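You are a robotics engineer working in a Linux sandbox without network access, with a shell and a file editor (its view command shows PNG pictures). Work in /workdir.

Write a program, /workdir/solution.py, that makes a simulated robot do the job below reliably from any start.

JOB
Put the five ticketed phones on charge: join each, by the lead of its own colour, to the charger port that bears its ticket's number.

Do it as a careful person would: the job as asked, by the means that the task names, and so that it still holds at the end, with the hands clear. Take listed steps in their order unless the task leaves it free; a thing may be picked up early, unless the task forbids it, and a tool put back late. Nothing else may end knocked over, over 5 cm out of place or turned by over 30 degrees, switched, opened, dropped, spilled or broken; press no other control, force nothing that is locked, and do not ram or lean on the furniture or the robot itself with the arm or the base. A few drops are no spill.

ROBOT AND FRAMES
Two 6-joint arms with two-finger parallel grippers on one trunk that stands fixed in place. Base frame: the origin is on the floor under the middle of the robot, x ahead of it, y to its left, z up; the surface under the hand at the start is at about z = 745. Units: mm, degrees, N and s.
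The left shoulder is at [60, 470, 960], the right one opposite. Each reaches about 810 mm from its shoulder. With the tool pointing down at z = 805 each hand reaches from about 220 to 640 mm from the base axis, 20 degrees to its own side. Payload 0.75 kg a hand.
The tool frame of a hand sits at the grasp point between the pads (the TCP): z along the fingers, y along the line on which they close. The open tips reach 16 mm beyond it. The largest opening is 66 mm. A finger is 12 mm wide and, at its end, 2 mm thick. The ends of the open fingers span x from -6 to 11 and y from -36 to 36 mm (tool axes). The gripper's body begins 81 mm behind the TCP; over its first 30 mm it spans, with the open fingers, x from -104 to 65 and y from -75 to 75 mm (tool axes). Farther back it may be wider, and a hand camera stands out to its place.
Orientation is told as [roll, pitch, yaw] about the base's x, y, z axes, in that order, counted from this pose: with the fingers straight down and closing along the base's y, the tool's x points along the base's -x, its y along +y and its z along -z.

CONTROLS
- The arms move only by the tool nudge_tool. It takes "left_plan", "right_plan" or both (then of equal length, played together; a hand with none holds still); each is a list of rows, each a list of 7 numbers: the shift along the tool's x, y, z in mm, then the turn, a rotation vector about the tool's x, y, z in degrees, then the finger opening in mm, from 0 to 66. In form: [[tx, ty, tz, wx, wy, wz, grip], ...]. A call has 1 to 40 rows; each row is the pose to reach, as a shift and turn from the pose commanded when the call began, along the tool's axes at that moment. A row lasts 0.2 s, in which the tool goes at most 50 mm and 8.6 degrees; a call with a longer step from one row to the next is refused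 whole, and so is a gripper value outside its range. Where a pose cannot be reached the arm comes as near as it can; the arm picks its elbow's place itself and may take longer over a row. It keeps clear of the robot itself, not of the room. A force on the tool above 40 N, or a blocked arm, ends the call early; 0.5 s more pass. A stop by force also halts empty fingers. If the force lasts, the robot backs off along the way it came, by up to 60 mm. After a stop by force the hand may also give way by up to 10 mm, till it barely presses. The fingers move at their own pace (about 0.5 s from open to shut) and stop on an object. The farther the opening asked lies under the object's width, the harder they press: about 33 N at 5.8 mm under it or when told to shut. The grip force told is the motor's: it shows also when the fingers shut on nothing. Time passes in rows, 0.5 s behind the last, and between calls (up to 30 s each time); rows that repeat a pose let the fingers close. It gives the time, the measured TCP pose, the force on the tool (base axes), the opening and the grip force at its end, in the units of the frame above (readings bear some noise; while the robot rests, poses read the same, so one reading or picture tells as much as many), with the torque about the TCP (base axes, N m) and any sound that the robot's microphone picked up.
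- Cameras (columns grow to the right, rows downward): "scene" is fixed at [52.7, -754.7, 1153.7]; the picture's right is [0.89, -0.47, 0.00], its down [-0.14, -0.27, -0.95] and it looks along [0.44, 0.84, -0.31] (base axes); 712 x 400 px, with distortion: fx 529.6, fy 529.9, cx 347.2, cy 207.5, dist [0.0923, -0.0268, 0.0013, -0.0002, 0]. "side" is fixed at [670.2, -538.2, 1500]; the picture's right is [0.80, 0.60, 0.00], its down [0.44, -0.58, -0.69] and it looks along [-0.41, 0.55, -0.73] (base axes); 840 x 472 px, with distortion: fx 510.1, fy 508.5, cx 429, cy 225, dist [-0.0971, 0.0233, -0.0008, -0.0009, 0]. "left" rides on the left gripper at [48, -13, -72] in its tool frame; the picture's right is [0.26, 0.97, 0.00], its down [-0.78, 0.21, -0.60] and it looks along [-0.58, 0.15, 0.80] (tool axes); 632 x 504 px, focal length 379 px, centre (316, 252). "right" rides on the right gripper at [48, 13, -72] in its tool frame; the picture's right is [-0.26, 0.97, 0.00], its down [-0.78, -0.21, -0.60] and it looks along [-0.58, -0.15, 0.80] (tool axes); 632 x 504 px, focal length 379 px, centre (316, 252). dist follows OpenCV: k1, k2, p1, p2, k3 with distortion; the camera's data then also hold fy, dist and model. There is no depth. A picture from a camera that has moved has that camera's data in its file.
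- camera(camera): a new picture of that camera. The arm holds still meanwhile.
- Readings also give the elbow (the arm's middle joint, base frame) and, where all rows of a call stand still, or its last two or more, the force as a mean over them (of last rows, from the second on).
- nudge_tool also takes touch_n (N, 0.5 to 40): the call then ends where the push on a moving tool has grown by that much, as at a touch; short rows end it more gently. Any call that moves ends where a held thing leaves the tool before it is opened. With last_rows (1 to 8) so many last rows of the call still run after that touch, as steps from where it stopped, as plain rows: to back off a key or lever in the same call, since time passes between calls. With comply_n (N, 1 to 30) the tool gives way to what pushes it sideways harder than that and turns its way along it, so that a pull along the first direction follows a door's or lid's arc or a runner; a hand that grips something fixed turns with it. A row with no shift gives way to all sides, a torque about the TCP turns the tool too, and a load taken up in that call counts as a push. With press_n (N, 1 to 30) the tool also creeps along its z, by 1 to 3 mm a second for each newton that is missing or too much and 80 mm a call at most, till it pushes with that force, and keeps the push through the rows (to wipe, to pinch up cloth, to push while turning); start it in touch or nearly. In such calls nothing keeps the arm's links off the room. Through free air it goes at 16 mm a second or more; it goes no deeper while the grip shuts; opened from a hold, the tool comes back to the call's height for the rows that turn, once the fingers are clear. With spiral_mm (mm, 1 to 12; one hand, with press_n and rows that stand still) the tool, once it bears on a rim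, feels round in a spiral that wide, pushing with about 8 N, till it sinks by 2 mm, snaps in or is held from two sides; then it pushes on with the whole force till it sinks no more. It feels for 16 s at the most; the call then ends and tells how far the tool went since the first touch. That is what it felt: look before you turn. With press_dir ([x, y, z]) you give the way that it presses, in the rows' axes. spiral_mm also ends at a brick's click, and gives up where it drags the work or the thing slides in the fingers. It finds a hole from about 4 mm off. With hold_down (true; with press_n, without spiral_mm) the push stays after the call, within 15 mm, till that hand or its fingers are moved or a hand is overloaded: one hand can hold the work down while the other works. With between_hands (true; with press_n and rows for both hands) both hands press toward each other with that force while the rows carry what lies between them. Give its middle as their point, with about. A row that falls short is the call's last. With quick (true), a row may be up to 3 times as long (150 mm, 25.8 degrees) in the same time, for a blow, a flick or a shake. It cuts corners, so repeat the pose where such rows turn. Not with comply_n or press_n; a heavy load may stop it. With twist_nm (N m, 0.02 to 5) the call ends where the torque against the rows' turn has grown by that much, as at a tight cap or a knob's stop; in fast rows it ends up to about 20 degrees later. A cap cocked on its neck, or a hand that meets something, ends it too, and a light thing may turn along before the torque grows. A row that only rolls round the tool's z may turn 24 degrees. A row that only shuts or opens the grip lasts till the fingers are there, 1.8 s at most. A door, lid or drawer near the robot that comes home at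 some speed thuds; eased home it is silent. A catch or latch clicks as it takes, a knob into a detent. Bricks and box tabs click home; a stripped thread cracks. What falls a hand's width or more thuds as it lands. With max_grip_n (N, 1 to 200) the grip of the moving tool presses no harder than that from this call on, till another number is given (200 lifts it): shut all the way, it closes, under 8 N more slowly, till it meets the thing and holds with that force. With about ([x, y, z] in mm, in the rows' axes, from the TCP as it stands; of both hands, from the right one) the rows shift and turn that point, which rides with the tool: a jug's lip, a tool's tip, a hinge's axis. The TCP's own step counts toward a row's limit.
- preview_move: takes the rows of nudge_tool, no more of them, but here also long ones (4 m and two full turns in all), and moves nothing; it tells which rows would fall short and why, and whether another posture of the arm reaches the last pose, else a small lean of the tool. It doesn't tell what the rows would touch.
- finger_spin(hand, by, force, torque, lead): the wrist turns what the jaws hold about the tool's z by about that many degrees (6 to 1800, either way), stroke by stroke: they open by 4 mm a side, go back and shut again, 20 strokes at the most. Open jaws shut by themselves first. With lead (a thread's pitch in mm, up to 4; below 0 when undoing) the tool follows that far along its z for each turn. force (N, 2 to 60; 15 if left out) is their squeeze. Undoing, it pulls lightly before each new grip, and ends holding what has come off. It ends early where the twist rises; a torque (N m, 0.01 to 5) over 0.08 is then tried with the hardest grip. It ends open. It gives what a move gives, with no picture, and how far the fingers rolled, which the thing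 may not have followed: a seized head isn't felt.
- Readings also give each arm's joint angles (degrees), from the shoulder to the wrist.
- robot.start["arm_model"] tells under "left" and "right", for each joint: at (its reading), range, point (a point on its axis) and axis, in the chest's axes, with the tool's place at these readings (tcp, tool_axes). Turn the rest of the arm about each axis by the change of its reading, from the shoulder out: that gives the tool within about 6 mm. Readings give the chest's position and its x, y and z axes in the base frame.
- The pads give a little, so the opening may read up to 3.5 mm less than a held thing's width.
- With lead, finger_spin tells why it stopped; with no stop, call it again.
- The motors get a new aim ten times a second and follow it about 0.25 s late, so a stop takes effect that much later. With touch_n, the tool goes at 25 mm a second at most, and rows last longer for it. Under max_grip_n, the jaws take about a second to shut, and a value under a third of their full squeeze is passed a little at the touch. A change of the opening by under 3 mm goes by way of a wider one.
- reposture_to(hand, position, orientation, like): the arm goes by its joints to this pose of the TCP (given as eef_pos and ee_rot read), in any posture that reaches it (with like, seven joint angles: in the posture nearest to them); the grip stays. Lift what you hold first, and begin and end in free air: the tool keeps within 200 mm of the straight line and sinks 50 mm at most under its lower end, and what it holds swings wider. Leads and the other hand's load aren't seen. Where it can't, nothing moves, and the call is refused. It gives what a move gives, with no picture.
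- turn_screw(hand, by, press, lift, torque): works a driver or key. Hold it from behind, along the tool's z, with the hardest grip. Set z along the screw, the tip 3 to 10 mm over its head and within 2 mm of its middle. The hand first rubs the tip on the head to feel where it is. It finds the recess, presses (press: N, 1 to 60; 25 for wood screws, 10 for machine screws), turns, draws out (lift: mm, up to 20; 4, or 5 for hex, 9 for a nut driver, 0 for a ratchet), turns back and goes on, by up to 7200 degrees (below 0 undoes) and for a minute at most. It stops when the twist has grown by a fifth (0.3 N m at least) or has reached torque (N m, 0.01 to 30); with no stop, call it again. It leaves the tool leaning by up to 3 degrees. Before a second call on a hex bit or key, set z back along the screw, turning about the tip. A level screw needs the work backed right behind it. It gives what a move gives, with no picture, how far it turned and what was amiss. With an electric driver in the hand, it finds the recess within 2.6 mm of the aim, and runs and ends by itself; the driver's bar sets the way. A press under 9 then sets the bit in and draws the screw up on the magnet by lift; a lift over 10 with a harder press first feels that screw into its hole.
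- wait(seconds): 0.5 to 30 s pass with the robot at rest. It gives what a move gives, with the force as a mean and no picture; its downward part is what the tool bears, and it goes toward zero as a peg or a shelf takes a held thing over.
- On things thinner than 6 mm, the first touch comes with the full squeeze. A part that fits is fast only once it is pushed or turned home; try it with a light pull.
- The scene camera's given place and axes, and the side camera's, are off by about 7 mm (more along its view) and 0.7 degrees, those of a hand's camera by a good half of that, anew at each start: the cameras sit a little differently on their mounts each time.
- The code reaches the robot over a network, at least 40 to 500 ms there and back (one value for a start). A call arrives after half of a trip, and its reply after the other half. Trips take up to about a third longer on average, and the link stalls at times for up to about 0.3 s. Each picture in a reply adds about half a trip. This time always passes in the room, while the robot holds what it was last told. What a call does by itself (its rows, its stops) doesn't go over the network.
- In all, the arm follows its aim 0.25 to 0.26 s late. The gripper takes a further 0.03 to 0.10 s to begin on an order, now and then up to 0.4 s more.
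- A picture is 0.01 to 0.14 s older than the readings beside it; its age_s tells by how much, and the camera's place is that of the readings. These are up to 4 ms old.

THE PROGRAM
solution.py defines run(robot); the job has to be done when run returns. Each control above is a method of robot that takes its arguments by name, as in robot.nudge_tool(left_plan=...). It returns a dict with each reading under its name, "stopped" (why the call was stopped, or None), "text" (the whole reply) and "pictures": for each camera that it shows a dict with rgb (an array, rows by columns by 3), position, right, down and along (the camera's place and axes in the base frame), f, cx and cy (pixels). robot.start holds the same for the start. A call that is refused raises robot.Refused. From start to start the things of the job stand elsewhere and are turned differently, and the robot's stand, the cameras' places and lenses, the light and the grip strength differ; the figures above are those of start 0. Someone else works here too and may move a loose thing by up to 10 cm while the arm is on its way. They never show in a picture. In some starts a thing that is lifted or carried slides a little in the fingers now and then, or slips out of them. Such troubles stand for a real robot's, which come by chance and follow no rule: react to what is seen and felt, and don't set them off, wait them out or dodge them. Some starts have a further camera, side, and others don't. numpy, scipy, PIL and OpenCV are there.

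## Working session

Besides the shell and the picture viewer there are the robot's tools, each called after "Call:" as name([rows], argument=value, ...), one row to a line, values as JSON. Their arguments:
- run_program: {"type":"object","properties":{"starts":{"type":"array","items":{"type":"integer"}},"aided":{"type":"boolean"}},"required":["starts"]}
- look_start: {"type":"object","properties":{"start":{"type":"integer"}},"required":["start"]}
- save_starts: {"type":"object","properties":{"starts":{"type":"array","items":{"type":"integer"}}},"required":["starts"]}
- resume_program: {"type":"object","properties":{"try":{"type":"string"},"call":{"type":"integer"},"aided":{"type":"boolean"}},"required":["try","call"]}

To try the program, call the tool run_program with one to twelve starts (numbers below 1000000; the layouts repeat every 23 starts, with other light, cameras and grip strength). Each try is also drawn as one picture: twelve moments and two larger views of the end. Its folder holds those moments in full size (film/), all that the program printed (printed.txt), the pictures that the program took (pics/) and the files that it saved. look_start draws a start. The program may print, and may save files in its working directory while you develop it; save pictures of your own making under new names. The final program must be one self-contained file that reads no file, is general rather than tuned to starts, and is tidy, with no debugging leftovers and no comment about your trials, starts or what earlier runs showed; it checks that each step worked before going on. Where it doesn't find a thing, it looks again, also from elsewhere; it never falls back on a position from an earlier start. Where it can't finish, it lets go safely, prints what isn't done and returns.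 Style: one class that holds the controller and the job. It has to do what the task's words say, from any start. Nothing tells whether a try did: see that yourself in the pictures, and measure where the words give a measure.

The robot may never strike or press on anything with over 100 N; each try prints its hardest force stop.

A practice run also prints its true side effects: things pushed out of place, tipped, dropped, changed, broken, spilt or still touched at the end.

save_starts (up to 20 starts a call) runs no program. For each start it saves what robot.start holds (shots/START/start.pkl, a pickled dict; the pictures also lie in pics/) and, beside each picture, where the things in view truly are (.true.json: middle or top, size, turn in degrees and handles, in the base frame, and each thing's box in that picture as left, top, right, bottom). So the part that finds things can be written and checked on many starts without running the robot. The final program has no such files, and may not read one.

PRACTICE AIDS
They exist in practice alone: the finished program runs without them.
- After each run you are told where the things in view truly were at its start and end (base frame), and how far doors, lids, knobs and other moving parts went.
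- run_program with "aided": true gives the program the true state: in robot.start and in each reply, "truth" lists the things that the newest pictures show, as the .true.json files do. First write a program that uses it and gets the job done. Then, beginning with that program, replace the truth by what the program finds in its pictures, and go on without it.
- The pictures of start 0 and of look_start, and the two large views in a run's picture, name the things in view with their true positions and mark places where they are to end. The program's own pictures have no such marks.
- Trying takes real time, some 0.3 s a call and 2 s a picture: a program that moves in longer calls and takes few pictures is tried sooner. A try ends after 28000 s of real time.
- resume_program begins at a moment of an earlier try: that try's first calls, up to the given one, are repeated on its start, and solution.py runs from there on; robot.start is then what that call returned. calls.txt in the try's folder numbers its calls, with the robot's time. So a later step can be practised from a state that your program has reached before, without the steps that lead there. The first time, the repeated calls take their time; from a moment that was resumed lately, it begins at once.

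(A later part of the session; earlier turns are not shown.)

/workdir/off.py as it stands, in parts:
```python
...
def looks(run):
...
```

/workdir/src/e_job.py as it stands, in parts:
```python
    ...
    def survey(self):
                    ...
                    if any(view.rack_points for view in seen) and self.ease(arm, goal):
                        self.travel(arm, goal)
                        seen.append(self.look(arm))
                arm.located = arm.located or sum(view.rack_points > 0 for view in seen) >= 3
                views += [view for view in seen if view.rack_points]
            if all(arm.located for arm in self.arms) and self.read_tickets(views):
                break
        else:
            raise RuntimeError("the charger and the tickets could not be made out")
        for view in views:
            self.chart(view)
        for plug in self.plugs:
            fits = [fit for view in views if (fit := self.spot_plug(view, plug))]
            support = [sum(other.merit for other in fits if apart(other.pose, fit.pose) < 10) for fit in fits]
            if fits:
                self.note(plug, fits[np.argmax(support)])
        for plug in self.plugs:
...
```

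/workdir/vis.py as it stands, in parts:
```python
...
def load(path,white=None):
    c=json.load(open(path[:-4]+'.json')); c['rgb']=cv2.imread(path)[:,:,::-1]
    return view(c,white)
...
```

View /workdir/tmp/m.png

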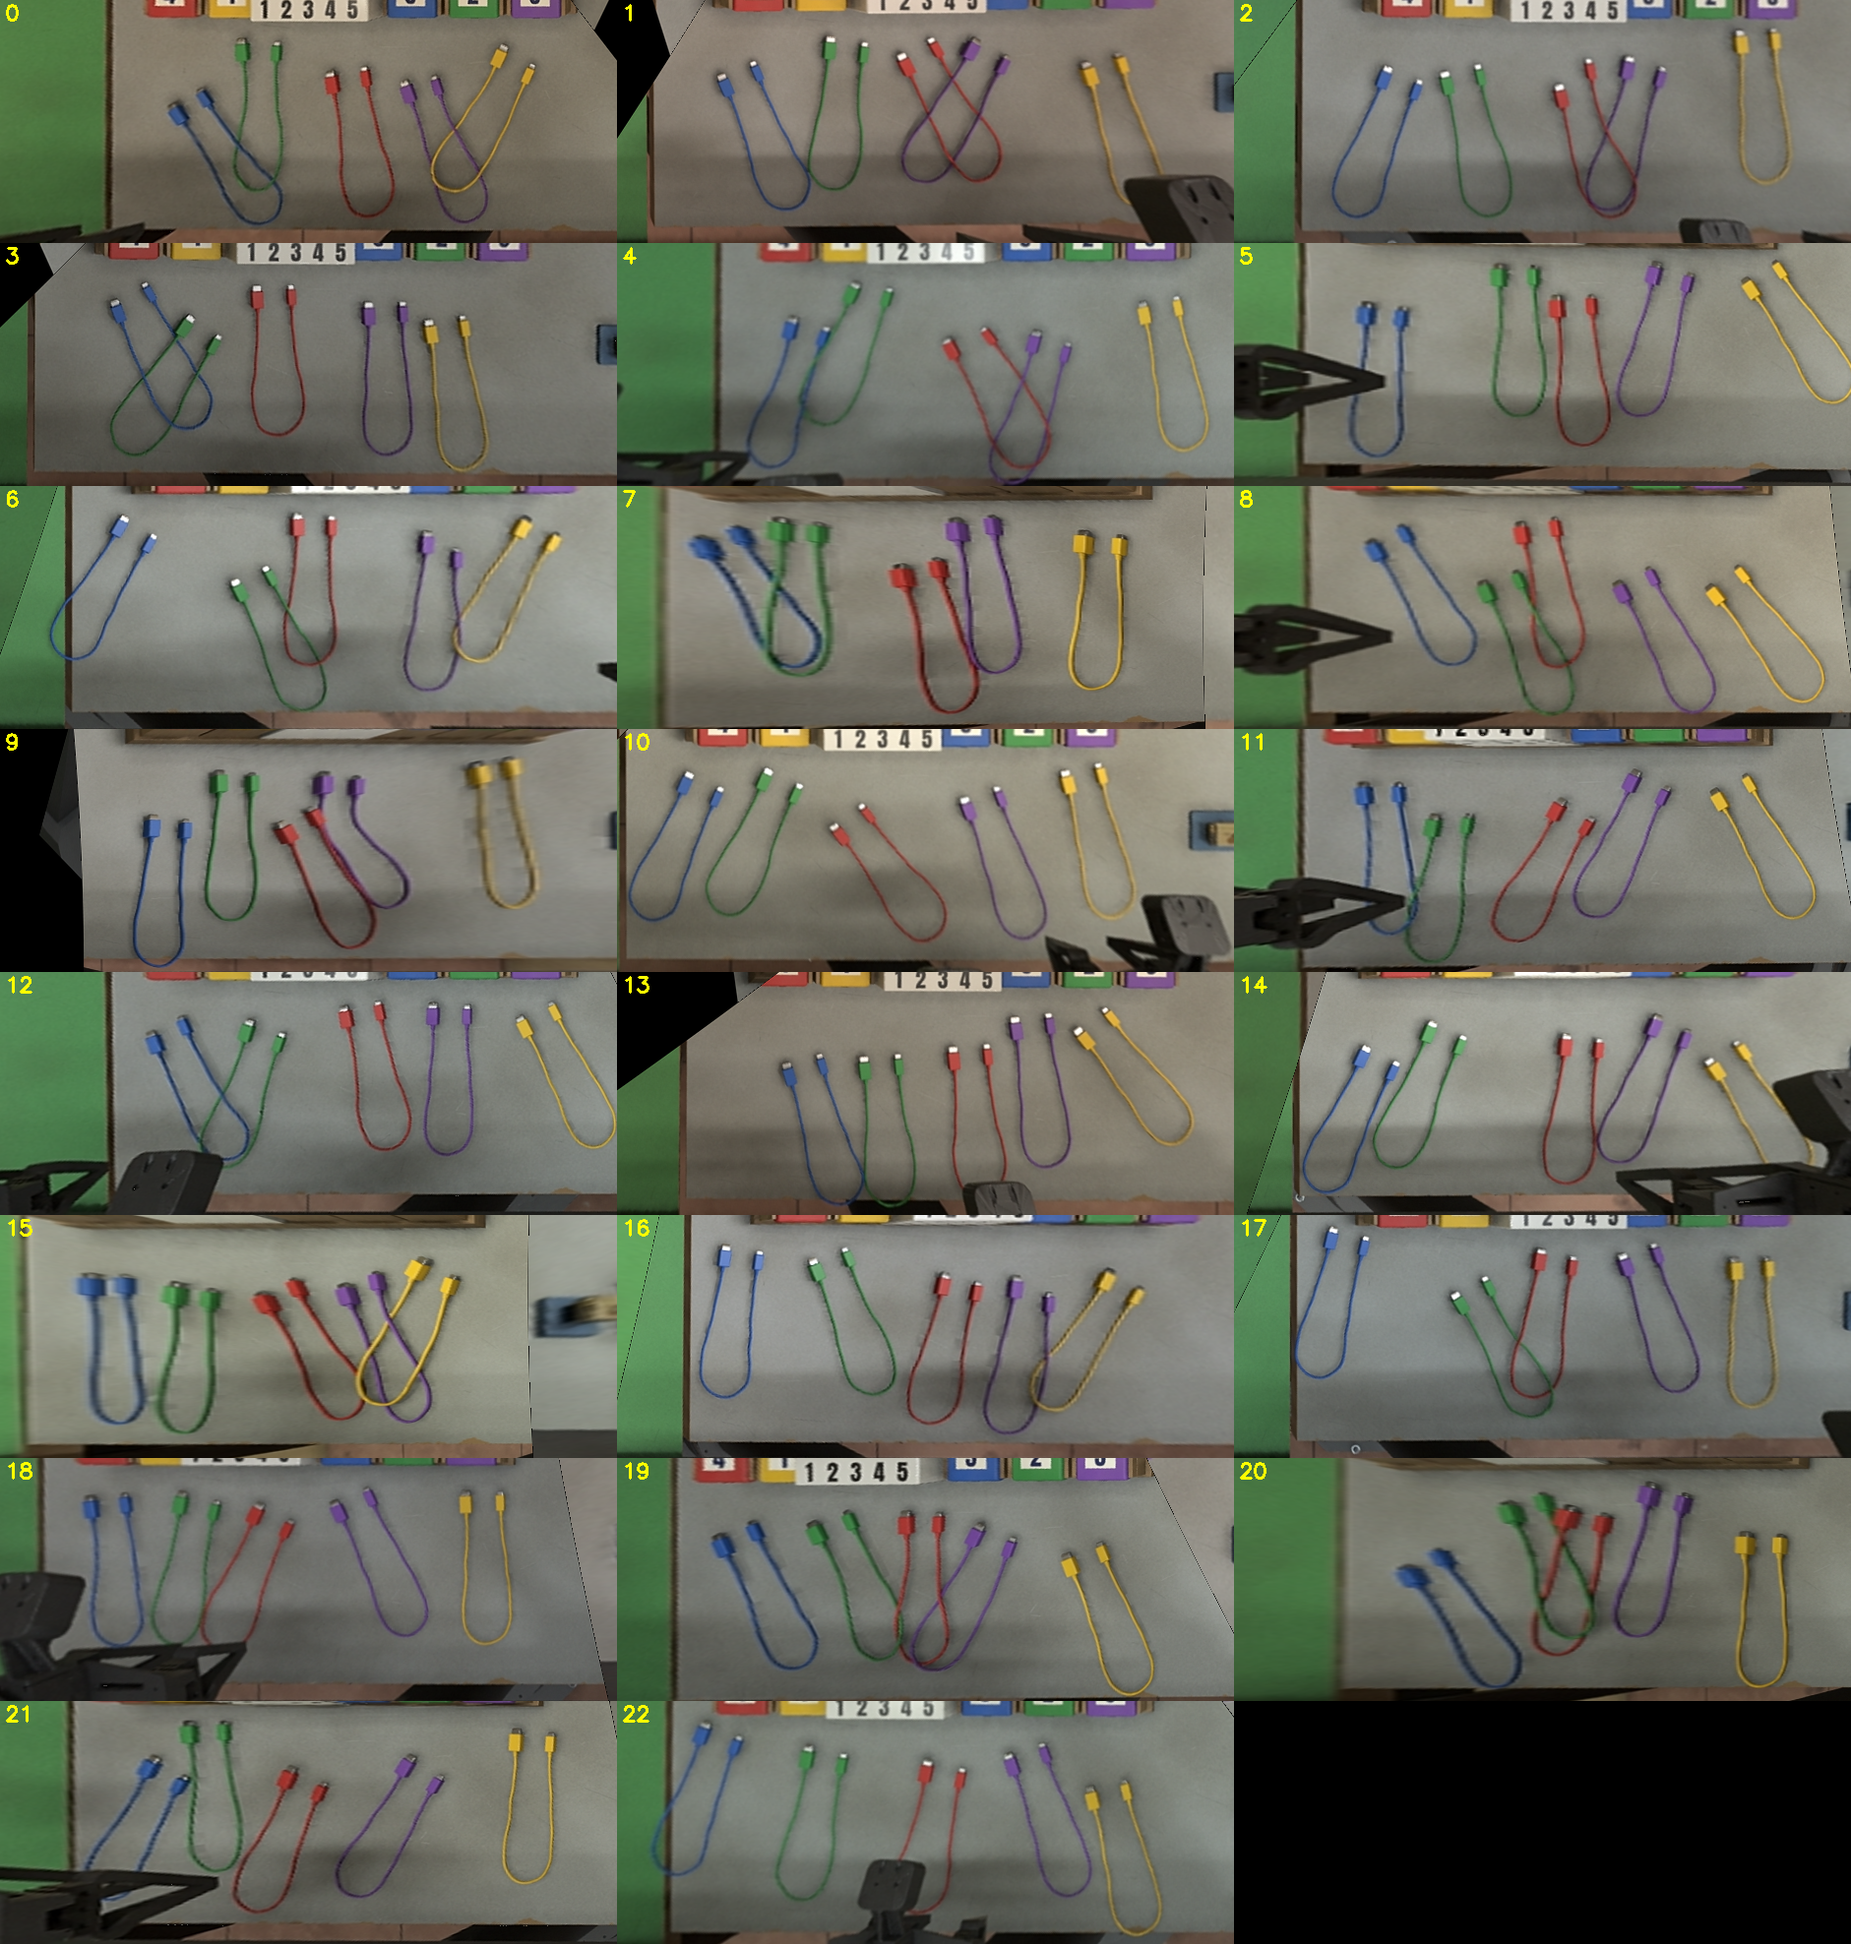

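```bash
cd /workdir; cat > g1.py <<'EOF'
import sys,re,off,numpy as np
run=sys.argv[1]; L=off.looks(run)
cks=[(int(m[1]),m[2]) for l in open(f'runs/{run}/notes.txt') if (m:=re.match(r'CK (\d+) t\d+ (.*)',l))]
last={}; ci=0; cur=''
for n,((_,a,d,truth,c),p) in L.items():
    while ci<len(cks) and cks[ci][0]<n:
        if cks[ci][1]!=cur: print('--',cks[ci])
        cur=cks[ci][1]; ci+=1
    for k,t in truth.items():
        if 'plug' not in k or c is None: continue
        P=np.array(t['centre'])-(525,c,745)
        if k[:-5] in cur: last[k]=(P,n); continue
        if k in last and np.linalg.norm(P-last[k][0])>15: print(f'     #{last[k][1]}..{n}',k,last[k][0],'->',P,'yaw',t['yaw']+90,'tilt',t.get('tilt'),np.array(t.get('foot_top_z',[0,0]))-745); last[k]=(P,n)
        elif k not in last: last[k]=(P,n)
        else: last[k]=(last[k][0],n)
EOF
for s in 0 4 3; do echo == $s; python g1.py 016_start$s | cut -c1-150; done
```

```text
== 0
-- (26, 'ADVANCE large red')
-- (70, 'ADVANCE small red')
     #43..72 large red plug [-31. -33.  38.] -> [ -9. -31.  39.] yaw -1.0 tilt 92 [34. 45.]
-- (108, 'ADVANCE small green')
     #88..110 small red plug [-27. 221.  40.] -> [ -9. 220.  39.] yaw 1.0 tilt 92 [35. 44.]
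     #138..141 small blue plug [-129.  213.    4.] -> [-104.  129.    4.] yaw 74.0 tilt 87 [0. 9.]
-- (162, 'ADVANCE large green')
     #143..165 small green plug [ -29. -223.   41.] -> [ -10. -219.   39.] yaw -1.0 tilt 94 [34. 44.]
     #167..172 small blue plug [-104.  129.    4.] -> [-114.  111.   31.] yaw 69.0 tilt 86 [24. 38.]
     #172..175 small blue plug [-114.  111.   31.] -> [-86.  44.  18.] yaw 26.0 tilt 84 [12. 24.]
-- (198, 'ADVANCE large yellow')
     #177..201 small blue plug [-86.  44.  18.] -> [-54.  44.  18.] yaw 9.0 tilt 79 [11. 25.]
     #177..201 large green plug [-32.  30.  39.] -> [-10.  31.  40.] yaw 0.0 tilt 92 [34. 45.]
     #207..218 small purple plug [-110. -145.    4.] -> [-111. -126.    5.] yaw -50.0 tilt 85 [-1. 10.]
     #228..231 small yellow plug [ -92. -287.    4.] -> [-103. -268.    4.] yaw -62.0 tilt 90 [0. 8.]
     #228..231 large purple plug [-119. -101.    4.] -> [-103.  -98.    4.] yaw -26.0 tilt 90 [0. 9.]
-- (256, 'ADVANCE small yellow')
     #233..259 large yellow plug [-30.  61.  41.] -> [-9. 62. 40.] yaw 1.0 tilt 91 [35. 45.]
-- (368, 'ADVANCE large purple')
     #375..383 small purple plug [-111. -126.    5.] -> [-161. -103.    8.] yaw -80.0 tilt 59 [-3. 20.]
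     #383..386 small yellow plug [-101.  -28.    5.] -> [-86.  -8.   6.] yaw 147.0 tilt 90 [ 0. 13.]
-- (410, 'ADVANCE small purple')
     #388..413 large purple plug [-31.  -1.  38.] -> [-9. -1. 39.] yaw 2.0 tilt 93 [34. 45.]
     #429..432 small blue plug [-54.  44.  18.] -> [-47. -22.  42.] yaw 76.0 tilt 94 [36. 48.]
     #429..432 large green plug [-10.  31.  40.] -> [-55. -38.  12.] yaw 32.0 tilt 60 [-4. 27.]
-- (458, 'ADVANCE small blue')
     #434..461 small purple plug [ -29. -311.   40.] -> [ -10. -309.   39.] yaw -3.0 tilt 93 [34. 44.]
-- (631, 'ADVANCE large blue')
     #608..634 small blue plug [ -29. -129.   41.] -> [  -9. -129.   39.] yaw -1.0 tilt 92 [35. 44.]
-- (691, 'INSPECT')
     #667..693 large blue plug [-31. -63.  39.] -> [-10. -62.  40.] yaw 0.0 tilt 91 [35. 45.]
-- (706, 'ADVANCE large green')
== 4
-- (26, 'ADVANCE large red')
-- (61, 'ADVANCE small red')
     #40..63 large red plug [-31. -32.  39.] -> [-10. -31.  39.] yaw -1.0 tilt 92 [34. 45.]
     #67..78 large purple plug [-125. -123.    5.] -> [-141. -125.    4.] yaw -28.0 tilt 90 [0. 9.]
     #88..91 large purple plug [-141. -125.    4.] -> [-129. -102.    4.] yaw 256.0 tilt 90 [0. 9.]
     #88..91 small purple plug [-142. -170.    4.] -> [-142. -142.    4.] yaw -87.0 tilt 90 [0. 8.]
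-- (110, 'ADVANCE small green')
     #93..112 small red plug [-28. 220.  40.] -> [ -9. 219.  39.] yaw 2.0 tilt 92 [35. 44.]
     #118..130 large purple plug [-129. -102.    4.] -> [-133. -130.    4.] yaw -88.0 tilt 90 [0. 9.]
     #118..130 small purple plug [-142. -142.    4.] -> [-149. -124.    4.] yaw -88.0 tilt 90 [0. 8.]
     #138..141 small blue plug [-116.  198.    4.] -> [-68.  78.   5.] yaw -8.0 tilt 82 [-1. 11.]
     #138..141 large green plug [-50. 154.   4.] -> [-33. 154.   4.] yaw 43.0 tilt 90 [0. 9.]
-- (164, 'ADVANCE large green')
     #143..167 small green plug [ -29. -221.   40.] -> [ -10. -220.   39.] yaw -1.0 tilt 92 [35. 44.]
     #175..178 small blue plug [-68.  78.   5.] -> [-83.  43.   5.] yaw -34.0 tilt 82 [-1. 11.]
-- (206, 'ADVANCE large yellow')
     #180..209 large green plug [-31.  32.  39.] -> [-10.  31.  40.] yaw 1.0 tilt 91 [35. 45.]
-- (313, 'ADVANCE small yellow')
     #342..345 large yellow plug [-200.  -30.    4.] -> [-180.   22.    5.] yaw -84.0 tilt 87 [ 0. 10.]
-- (364, 'ADVANCE large purple')
     #347..367 small yellow plug [-30. 127.  38.] -> [ -9. 129.  40.] yaw 1.0 tilt 91 [35. 44.]
     #390..393 small purple plug [-149. -124.    4.] -> [-176. -128.    4.] yaw 84.0 tilt 90 [0. 8.]
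-- (423, 'ADVANCE small purple')
     #395..426 large purple plug [-31.   0.  39.] -> [-9. -1. 40.] yaw 2.0 tilt 91 [35. 45.]
-- (458, 'ADVANCE small blue')
     #441..461 small purple plug [ -29. -310.   39.] -> [  -9. -309.   39.] yaw 177.0 tilt 92 [35. 44.]
-- (648, 'ADVANCE large blue')
-- (705, 'INSPECT')
     #679..707 large blue plug [-33. -61.  40.] -> [-10. -61.  40.] yaw -2.0 tilt 91 [35. 45.]
== 3
-- (26, 'ADVANCE small blue')
     #33..45 large green plug [-108.  132.    5.] -> [-160.   28.    5.] yaw -9.0 tilt 90 [0. 9.]
     #33..45 small green plug [-136.   88.    4.] -> [-169.   12.    4.] yaw -24.0 tilt 90 [0. 8.]
-- (105, 'ADVANCE large blue')
-- (147, 'ADVANCE large red')
     #120..149 large blue plug [-31. -61.  38.] -> [ -9. -62.  40.] yaw 2.0 tilt 89 [35. 45.]
-- (182, 'ADVANCE small red')
     #163..184 large red plug [-30. -30.  39.] -> [ -9. -32.  40.] yaw 2.0 tilt 90 [35. 45.]
     #186..191 large green plug [-160.   28.    5.] -> [-148.   19.    4.] yaw -13.0 tilt 90 [0. 9.]
     #191..194 large red plug [ -9. -32.  40.] -> [-10. 101.   4.] yaw -76.0 tilt 90 [0. 9.]
     #191..194 small blue plug [-161.  -95.    7.] -> [-160. -110.    7.] yaw -69.0 tilt 90 [ 0. 15.]
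     #191..194 large green plug [-148.   19.    4.] -> [-125.   -4.    4.] yaw -42.0 tilt 90 [0. 9.]
     #191..194 small green plug [-169.   12.    4.] -> [-145.  -14.    5.] yaw -73.0 tilt 86 [-1. 10.]
-- (217, 'ADVANCE small green')
     #196..219 large red plug [-10. 101.   4.] -> [-12. 133.   5.] yaw -66.0 tilt 89 [ 0. 10.]
     #196..219 small red plug [-28. 218.  40.] -> [ -9. 220.  40.] yaw 0.0 tilt 90 [36. 44.]
     #317..329 small blue plug [-160. -110.    7.] -> [-110.  -75.    6.] yaw 6.0 tilt 90 [ 0. 11.]
     #317..329 large green plug [-125.   -4.    4.] -> [-277. -105.    5.] yaw -84.0 tilt 86 [-1. 11.]
-- (436, 'ADVANCE large green')
-- (559, 'ADVANCE large yellow')
-- (616, 'ADVANCE small yellow')
     #594..619 large yellow plug [-32.  63.  39.] -> [-9. 62. 41.] yaw 2.0 tilt 86 [35. 47.]
-- (670, 'ADVANCE small purple')
     #652..673 small yellow plug [-29. 129.  38.] -> [-10. 129.  41.] yaw 3.0 tilt 86 [36. 46.]
-- (703, 'ADVANCE large purple')
     #686..705 small purple plug [ -30. -310.   39.] -> [  -9. -309.   39.] yaw -1.0 tilt 93 [34. 44.]
-- (761, 'INSPECT')
     #737..764 large purple plug [-32.   0.  39.] -> [-9.  0. 41.] yaw 1.0 tilt 86 [35. 47.]
-- (777, 'ADVANCE small blue')
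```

```bash
cd /workdir; for s in 0 1 2 3 4 7 9 10; do echo == $s; grep -B6 -E "SETBACK.*(close on it|came down|cannot reach|stopped)" runs/016_start$s/notes.txt | grep -E "SETBACK| grip 0|trim to|F \[" | sed -e 's/  */ /g; s/want.*F /F /; s/RuntimeError//' | awk '/SETBACK/{print p2; print p1; print; next}{p2=p1; p1=$0}' | cut -c1-130; done
```

```text
== 0
 trim to [-42. -56.3 0.9] off [0.7 1. 2. ]
 grip 0 -> 0.0 26.5 F [-3.6 -0.6 8.6]
SETBACK small blue ('the fingers did not close on it alone')
== 1
 #463 r t787 [-215.3 -65.1 23.5] [ -0. -0.1 -61.6] F [ 0.9 2.4 -1.3] w 25.8 j5 69 
 trim to [-218.8 -65.1 2.4] off [1.7 3.5 5.1]
SETBACK small blue ('the fingers came down on something')
 trim to [-217.1 -76.4 4. ] off [-0.6 -0.7 -2.3]
 grip 0 -> 11.5 31.5 F [0.5 0.3 3.9]
SETBACK small blue ('the right hand cannot reach that far')
 trim to [-217.6 -75. 4. ] off [0.3 0.4 1.3]
 grip 0 -> 11.3 31.4 F [-0.2 -1.6 -0.6]
SETBACK small blue ('the right hand cannot reach that far')
== 2
 #237 r t432 [-115.2 -56.4 24.4] [ 0.6 0. -58.6] F [-1.1 -1.1 -0.3] w 26.0 j5 74 
 trim to [-121.3 -57.8 2.4] off [4.1 4.9 6. ]
SETBACK small green ('the fingers came down on something')
 trim to [-174.8 -35.5 5.2] off [-0.7 0.8 0.6]
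 grip 0 -> 15.7 22.6 F [-1.5 5.8 1.8]
SETBACK large yellow ('the left hand cannot reach that far')
 trim to [-190.1 -41.9 4.6] off [-0.9 2.1 -2. ]
 grip 0 -> 15.9 22.7 F [ 1.9 -5.8 6.5]
SETBACK large yellow ('the left hand cannot reach that far')
== 3
 trim to [-159.5 -95.7 4. ] off [-1.1 -1.2 -0.7]
 grip 0 -> 13.6 20.7 F [1.5 4.3 6.6]
SETBACK small blue ('the fingers did not close on it alone')
 trim to [-161.4 -95.3 4. ] off [-0.2 -0.3 0.5]
 grip 0 -> 13.3 20.0 F [-2.2 -4.4 0.3]
SETBACK small blue ('the fingers did not close on it alone')
 trim to [-162.3 -94. 4. ] off [ 0.6 -0.1 -0.7]
 grip 0 -> 13.2 20.0 F [1.7 2.7 3.9]
SETBACK small blue ('the fingers did not close on it alone')
 trim to [-159.9 -94. 4. ] off [-0. -0.7 -0.9]
 grip 0 -> 13.6 19.7 F [0.4 0.7 4. ]
SETBACK small blue ('the fingers did not close on it alone')
 trim to [-162. -91.6 4. ] off [-0.8 0.4 -0.3]
 grip 0 -> 13.4 19.9 F [-2.3 -4.4 0. ]
SETBACK small blue ('the fingers did not close on it alone')
 trim to [-163. -90.8 4. ] off [ 0.5 1.6 -0.4]
 grip 0 -> 13.0 19.9 F [-1.8 -4.5 -0.6]
SETBACK small blue ('the fingers did not close on it alone')
 #499 l t910 [-276.1 -99.3 28.4] [ -0.2 -25.1 -84.8] F [-1. 1.9 1.2] w 30.9 j5 21 
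 trim to [-276.6 -101.1 4.6] off [ 0.7 -1.4 7.6]
SETBACK large green ('the fingers came down on something')
 #509 l t931 [-277.5 -101.5 28. ] [ 0.1 -24.8 -85. ] F [-1. 1.6 1. ] w 25.1 j5 21 
 trim to [-276.1 -103.7 4.6] off [-1.1 -0.9 7.1]
SETBACK large green ('the fingers came down on something')
 #522 l t954 [-277.5 -98.5 34.9] [ -0.4 -33. -84.3] F [-0.6 0.7 1.3] w 25.2 j5 14 
 trim to [-276. -104.6 5.2] off [-1.1 0.8 14.1]
SETBACK large green ('the fingers came down on something')
 #535 l t976 [-278.2 -97.6 35. ] [ -0.3 -32.9 -84.8] F [-0.3 1.8 0.5] w 30.9 j5 14 
 trim to [-275.9 -104.2 5.2] off [-1.9 1.2 14.2]
SETBACK large green ('the fingers came down on something')
 #546 l t999 [-276.4 -99.2 27.7] [ -0.2 -24.9 -84.6] F [ 0.7 0.8 -0.2] w 24.8 j5 21 
 trim to [-276.3 -101.5 4.6] off [ 0.1 -0.8 6.9]
SETBACK large green ('the fingers came down on something')
 #557 l t1020 [-275.6 -102. 28.9] [ -0. -24.9 -84. ] F [-0.3 1.9 0.9] w 31.0 j5 21 
 trim to [-276.3 -103.7 4.6] off [ 1. -1.4 8.1]
SETBACK large green ('the fingers came down on something')
 trim to [-131.6 -78.6 0.9] off [0.8 0.4 2.3]
 grip 0 -> 2.3 19.8 F [-4.1 -5.6 8.9]
SETBACK small blue ('the fingers did not close on it alone')
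== 4
 #277 r t557 [-185.1 -32. 226.2] [-0.4 0.4 0.6] F [-3.4 -3.7 -2.2] w 65.8 j5 94 
 #279 r t562 [-211.2 -371.4 214.7] [ 0. -0.2 -0.3] F [1.9 0.6 0.1] w 65.8 j5 71 
SETBACK large yellow ('the left hand cannot reach that far')
 #375 l t766 [-129.1 -125.9 25.9] [ 0. -33.4 -92.9] F [1. 0.7 9.9] w 24.4 j5 47 
 trim to [-131.2 -129.4 5.2] off [ 1.8 -2. 5.1]
SETBACK large purple ('the fingers came down on something')
 trim to [-126.2 66.3 0.9] off [-0.8 0.7 0.4]
 grip 0 -> 1.5 33.4 F [-2.3 1.7 0.6]
SETBACK small blue ('the fingers did not close on it alone')
 trim to [-139.6 71.4 0.9] off [ 0.2 -0.7 0.2]
 grip 0 -> 1.6 32.6 F [-1.8 2. 0.4]
SETBACK small blue ('the fingers did not close on it alone')
 trim to [-131.4 65.3 0.9] off [-0.1 0.6 -0.1]
 grip 0 -> 1.4 32.8 F [-2.2 2.3 1. ]
SETBACK small blue ('the fingers did not close on it alone')
== 7
 #169 r t332 [-145.2 -49.5 24.3] [ -0. -18.1 -59.8] F [-5.9 -9.8 3.9] w 26.7 j5 86 
 trim to [-144.2 -51. 4. ] off [-0.4 0.5 3.9]
SETBACK small green ('the fingers came down on something')
== 9
 trim to [ -74.4 -265.7 0.9] off [ 0. -0.4 0.5]
 grip 0 -> 2.2 22.5 F [-2.3 -1.6 2.8]
SETBACK small yellow ('the fingers did not close on it alone')
 trim to [ -87.6 -248.5 0.9] off [1. 0.4 0.6]
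 grip 0 -> 2.3 23.5 F [-1.7 -1.5 3.8]
SETBACK small yellow ('the fingers did not close on it alone')
 trim to [ -75.8 -264.4 0.9] off [0.5 0. 0.6]
 grip 0 -> 2.0 23.3 F [-2.3 -1.5 0.3]
SETBACK small yellow ('the fingers did not close on it alone')
 trim to [ -81.3 -256.1 0.9] off [-0.4 0.6 1. ]
 grip 0 -> 2.3 23.0 F [-1.5 -2.2 0.7]
SETBACK small yellow ('the fingers did not close on it alone')
 trim to [ -81.7 -256.7 0.9] off [-1.1 -0.2 0.4]
 grip 0 -> 1.9 22.4 F [-1.7 -1.8 1.8]
SETBACK small yellow ('the fingers did not close on it alone')
== 10
 trim to [-178.8 -121.9 4. ] off [ 0.4 1.3 -1. ]
 grip 0 -> 11.6 24.8 F [-2. -2. 2.2]
SETBACK small green ('the right hand cannot reach that far')
 #438 r t723 [ -82.8 -266.7 66. ] [ 0.5 -32.4 -65.4] F [ 0.4 -0.1 -1.6] w 0.0 j5 87 
 #439 r t724 [ -82.2 -265.5 68. ] [ 0.6 -32.2 -65.4] F [0.6 1.4 0.1] w 0.0 j5 87 stopped in row 1 (right hand): the held thing lef
SETBACK small yellow ('the right hand was stopped: stopped in row 1 (right hand): the held thing left the tool; the commanded pose
```

```bash
cd /workdir; sed -n '460,464p' runs/016_start1/calls.txt | cut -c1-600; sed -n '497,500p' runs/016_start3/calls.txt | cut -c1-600; awk '/^CK 450 /,/^CK 465 /' runs/016_start1/notes.txt | sed -e 's/  */ /g' | cut -c1-170 | tail -16;  awk '/^CK 469 /,/^CK 501 /' runs/016_start3/notes.txt | sed -e 's/  */ /g' | cut -c1-170 | tail -16; python - <<'EOF'
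import pickle
st=pickle.load(open('/workdir/shots/3/start.pkl','rb')); print(st['arm_model']['left'])
EOF
```

```text
460 783.6 s nudge_tool
461 784.7 s nudge_tool
462 785.7 s nudge_tool
463 786.7 s nudge_tool
464 787.7 s nudge_tool
497 908.2 s nudge_tool
498 909.0 s nudge_tool
499 909.8 s nudge_tool
500 910.8 s nudge_tool
 #457 r t780 [-227.4 -59.4 49.1] [ -0.1 -0.2 -59.4] want [ 4413 6704 -7020] miss [ 73 7 -27 -16 39 15] F [0.6 0. 1.2] w 36.1 j5 72 
 #458 look r 0 [-0. 0. 0.] [-0. 0. 0.]
 fit [-212.9 -76.1 3.1] [ -0. 0.4 -61.8] q 0.85 m 1.05 
 #459 r t783 [-214.1 -71.6 29.5] [ -0.3 -0.3 -61.7] want [-136 67 268] miss [-38 -1 0 -4 41 -45] F [-0.7 1. 1.3] w 25.8 j5 69 
 #460 r t784 [-217.2 -68.2 26.1] [ -0.3 -0.3 -61.5] want [ 39 66 -69] miss [ 4 10 -15 0 8 23] F [-1. -3.3 0.4] w 25.8 j5 69 
 trim to [-218.8 -65.1 10.4] off [-0.3 0.3 -0.3]
 #461 r t785 [-216.5 -67.5 20.7] [ -0.1 -0.2 -61.5] want [ -4 113 -69] miss [ 2 -55 64 -3 -75 -1] F [-1.2 -1.1 0.1] w 25.8 j5 68 
 trim to [-218.8 -65.1 2.4] off [0.5 1.1 2.3]
 #462 r t786 [-217.5 -69.4 15.9] [ -0.7 -0.6 -61.5] want [-1 19 8] miss [ 2 38 -26 -1 32 2] F [-0.3 -0.2 3.9] w 25.8 j5 68 
 trim to [-218.8 -65.1 2.4] off [-0.6 -1. -2.5]
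 #463 r t787 [-215.3 -65.1 23.5] [ -0. -0.1 -61.6] want [ -1 -22 -6] miss [ -1 -6 -92 4 41 5] F [ 0.9 2.4 -1.3] w 25.8 j5 69 
 trim to [-218.8 -65.1 2.4] off [1.7 3.5 5.1]
SETBACK small blue RuntimeError('the fingers came down on something')
 grip 33.8 -> 34.2 0.1 F [ 1.1 2. -1.2]
 #465 r t790 [-215. -67.1 86.1] [ -0.1 -0.1 -61.7] want [ 0 -533 -245] miss [-14 -2 63 3 -25 -5] F [-0.7 -0.7 -1. ] w 34.2 j5 76 
CK 465 t790 ADVANCE small blue
 #493 l t904 [-276.5 -92.4 46.3] [ 0.3 -24.9 -84.8] want [-549 -303 2701] miss [ 15 38 -48 -89 -5 85] F [-0.8 0.4 1.2] w 40.9 j5 22 
 #494 look l 0 [ 0. -0. 0.] [-0. 0. -0.]
 fit [-275.5 -112.9 3.3] [ -0.4 3.1 -84.7] q 0.80 m 1.00 
 #495 l t906 [-276.7 -97.4 31.9] [ -0.2 -24.9 -84.7] want [ 12 268 -115] miss [-14 -1 -3 38 29 -46] F [-0.4 1.5 0.6] w 30.9 j5 21 
 #496 l t907 [-276.2 -98.4 28.9] [ -0.2 -24.9 -84.7] want [ 4 53 -32] miss [ -4 2 2 25 -23 -27] F [-1.1 1.4 1.7] w 30.9 j5 21 
 trim to [-276.6 -101.1 12.6] off [ 0.7 -0.4 0.1]
 #497 l t908 [-275.9 -98.9 28.5] [ -0.2 -25.1 -84.8] want [ 5 120 -49] miss [ -9 -110 49 59 -20 -69] F [-1.4 0.9 0.3] w 30.9 j5 21 
 trim to [-276.6 -101.1 4.6] off [ 0.9 -1. 7.7]
 #498 l t909 [-276.1 -99.2 28.4] [ -0.2 -25.1 -84.8] want [ 4 107 -35] miss [ 0 -104 30 -5 0 9] F [-0.3 1.3 1.2] w 30.9 j5 21 
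 trim to [-276.6 -101.1 4.6] off [ 0.7 -1.3 7.6]
 #499 l t910 [-276.1 -99.3 28.4] [ -0.2 -25.1 -84.8] want [ 1 103 -30] miss [ 0 -102 28 -2 1 2] F [-1. 1.9 1.2] w 30.9 j5 21 
 trim to [-276.6 -101.1 4.6] off [ 0.7 -1.4 7.6]
SETBACK large green RuntimeError('the fingers came down on something')
 grip 38.9 -> 39.0 0.0 F [-0.7 1.7 1.3]
 #501 l t914 [-279.4 -78.6 86.1] [ -0.6 -24.3 -84.9] want [ -83 -1008 310] miss [-10 -2 72 37 -3 -44] F [ 0.7 -2.3 -1.3] w 39.0 j5 28 
CK 501 t914 ADVANCE large green
{'at': [38.39, -0.37, 0.0, 80.74, 0.02, 100.73, 38.14], 'range': [[-175.0, 175.0], [-104.0, 70.0], [0.0, 0.0], [2.0, 178.0], [-175.0, 175.0], [-105.0, 126.0], [-175.0, 175.0]], 'point': [[60.0, 470.0, -48.0], [60.0, 470.0, 0.0], [60.0, 470.0, 0.0], [105.1, 434.2, 300.4], [259.7, 311.8, 333.8], [337.0, 250.5, 350.6], [335.4, 251.8, 245.9]], 'axis': [[0.0, 0.0, -1.0], [0.6211, 0.7838, 0.0], [0.0, 0.0, 0.0], [0.6211, 0.7838, 0.0], [-0.7727, 0.6123, -0.1673], [0.6211, 0.7837, -0.0003], [0.0153, -0.0117, 0.9998]], 'slides': [False, False, False, False, False, False, False], 'tcp': [334.0, 252.9, 150.9], 'tool_axes': [[-0.9999, 0.0037, 0.0145], [0.0039, 0.9999, 0.0117], [-0.0145, 0.0117, -0.9998]]}
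```

```bash
cd /workdir; cp -r src tmp/src_016; cat ed.py; cat f6.py | head -60; python - <<'EOF'
import re,glob,numpy as np
q=[]
for f in glob.glob('/workdir/runs/016*/notes.txt'):
    prev=None
    for l in open(f):
        if l.startswith('   fit'): prev=l
        if l.startswith(' found') and prev: q.append(float(re.search(r'q ([\d.]+)',prev)[1]))
print(np.sort(q))
EOF
```

```text
def sub(p,a,b):
    p='/workdir/'+p; s=open(p).read(); assert s.count(a)==1,(p,s.count(a),a); open(p,'w').write(s.replace(a,b))
A,B,C,D,E='src/a_head.py','src/b_arm.py','src/c_sight.py','src/d_things.py','src/e_job.py'
from off import *
import collections
S=pickle.load(open('tmp/set.pkl','rb')); R=pickle.load(open('tmp/r0.pkl','rb'))+pickle.load(open('tmp/r1.pkl','rb'))
G=collections.defaultdict(list)
for r in R: G[r['si'],r['ln']].append(r)
def herr(r,t): return abs((heading(r['pose'])/DEG-t[1]+90)%180-90), 
true=[];false=[]
for k,g in G.items():
    T=g[0]['T']
    for r in g:
        m=middle_of(r['pose']); r['q']=(r['score']+r['share'])/2
        r['near']=[kk for kk,t in T.items() if np.hypot(*(m-t[0])[:2])<5 and herr(r,t)[0]<15]
        r['close']=[kk for kk,t in T.items() if np.hypot(*(m-t[0])[:2])<20]
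    for kk,t in T.items():
        if not t[5]: continue
        c=[r for r in g if kk in r['near']]; b=max(c,key=lambda r:r['q']) if c else None
        o=max([r for r in g if kk in r['close']],key=lambda r:r['q'],default=None)
        true.append((k,kk,t,b,o))
    f=[r for r in g if not r['close'] and r['kind'] in r['loose']]
    if f: false.append((k,max(f,key=lambda r:r['q'])))
q=np.array([t[3]['q'] if t[3] else 0 for t in true]); print('true',np.histogram(q,np.arange(0,1.01,.1))[0]); print('false',np.histogram([f[1]['q'] for f in false],np.arange(0,1.01,.1))[0])
cm=collections.Counter()
for k,kk,t,b,o in true:
    if b: cm[kk,int(t[3]),b['kind'],b['edge'],'lifted' if t[4]>1 else '']+=1
for k in sorted(cm): print(k,cm[k])
def cut(si,P,txt,fits):
    run,n,e,_=S[si]; job,arm,v=again(e,rack=False); im=raw(v,2)
    for r in fits:
        if r: outline(im,v,r['pose'],on_edge(PLUGS[r['kind']]) if r['edge'] else PLUGS[r['kind']],2,(255,255,255))
    im=crop(im,v,P,2,220); cv2.putText(im,txt,(2,12),0,.42,(255,255,255),1); return im
if __name__=='__main__':
    bad=[t for t in true if not t[3] or t[3]['q']<.6 or t[4] is not t[3]]; print(len(bad))
    montage([cut(k[0],t[0],'%d %s %s %s'%(k[0],kk[0],'%.2f/%.2f'%(b['score'],b['share']) if b else '-','%s%d %.2f/%.2f'%(o['kind'][0],o['edge'],o['score'],o['share']) if o and o is not b else ''),[o]) for k,kk,t,b,o in bad[:48]],8)
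    ff=sorted(false,key=lambda f:-f[1]['q'])[:24]
    montage([cut(k[0],middle_of(r['pose']),'%d %s%d %.2f/%.2f b%.2f'%(k[0],r['kind'][0],r['edge'],r['score'],r['share'],r['b']),[r]) for k,r in ff],8,out='tmp/n.png')
[0.57 0.61 0.62 0.63 0.65 0.66 0.69 0.69 0.7  0.7  0.71 0.71 0.71 0.71
 0.71 0.71 0.71 0.72 0.72 0.72 0.72 0.73 0.73 0.73 0.73 0.73 0.73 0.73
 0.74 0.74 0.74 0.74 0.75 0.75 0.75 0.75 0.75 0.75 0.75 0.76 0.76 0.76
 0.76 0.77 0.77 0.77 0.77 0.77 0.77 0.77 0.77 0.77 0.77 0.77 0.78 0.79
 0.79 0.79 0.79 0.79 0.79 0.79 0.79 0.79 0.79 0.79 0.79 0.8  0.8  0.8
 0.8  0.8  0.8  0.81 0.81 0.81 0.81 0.81 0.81 0.82 0.82 0.82 0.82 0.82
 0.82 0.82 0.82 0.82 0.82 0.82 0.83 0.83 0.83 0.83 0.84 0.84 0.84 0.84
 0.84 0.85 0.85 0.85 0.85 0.85 0.85 0.85 0.85 0.85 0.85 0.85 0.85 0.85
 0.86 0.86 0.86 0.86 0.86 0.86 0.86 0.86 0.86 0.87 0.87 0.87 0.87 0.87
 0.87 0.87 0.87 0.87 0.87 0.87 0.87 0.87 0.87 0.88 0.88 0.88 0.88 0.88
 0.89 0.89 0.89 0.89 0.89 0.89 0.89 0.9  0.9  0.9  0.9  0.9  0.9  0.91
 0.91 0.92 0.92 0.92 0.93]
```

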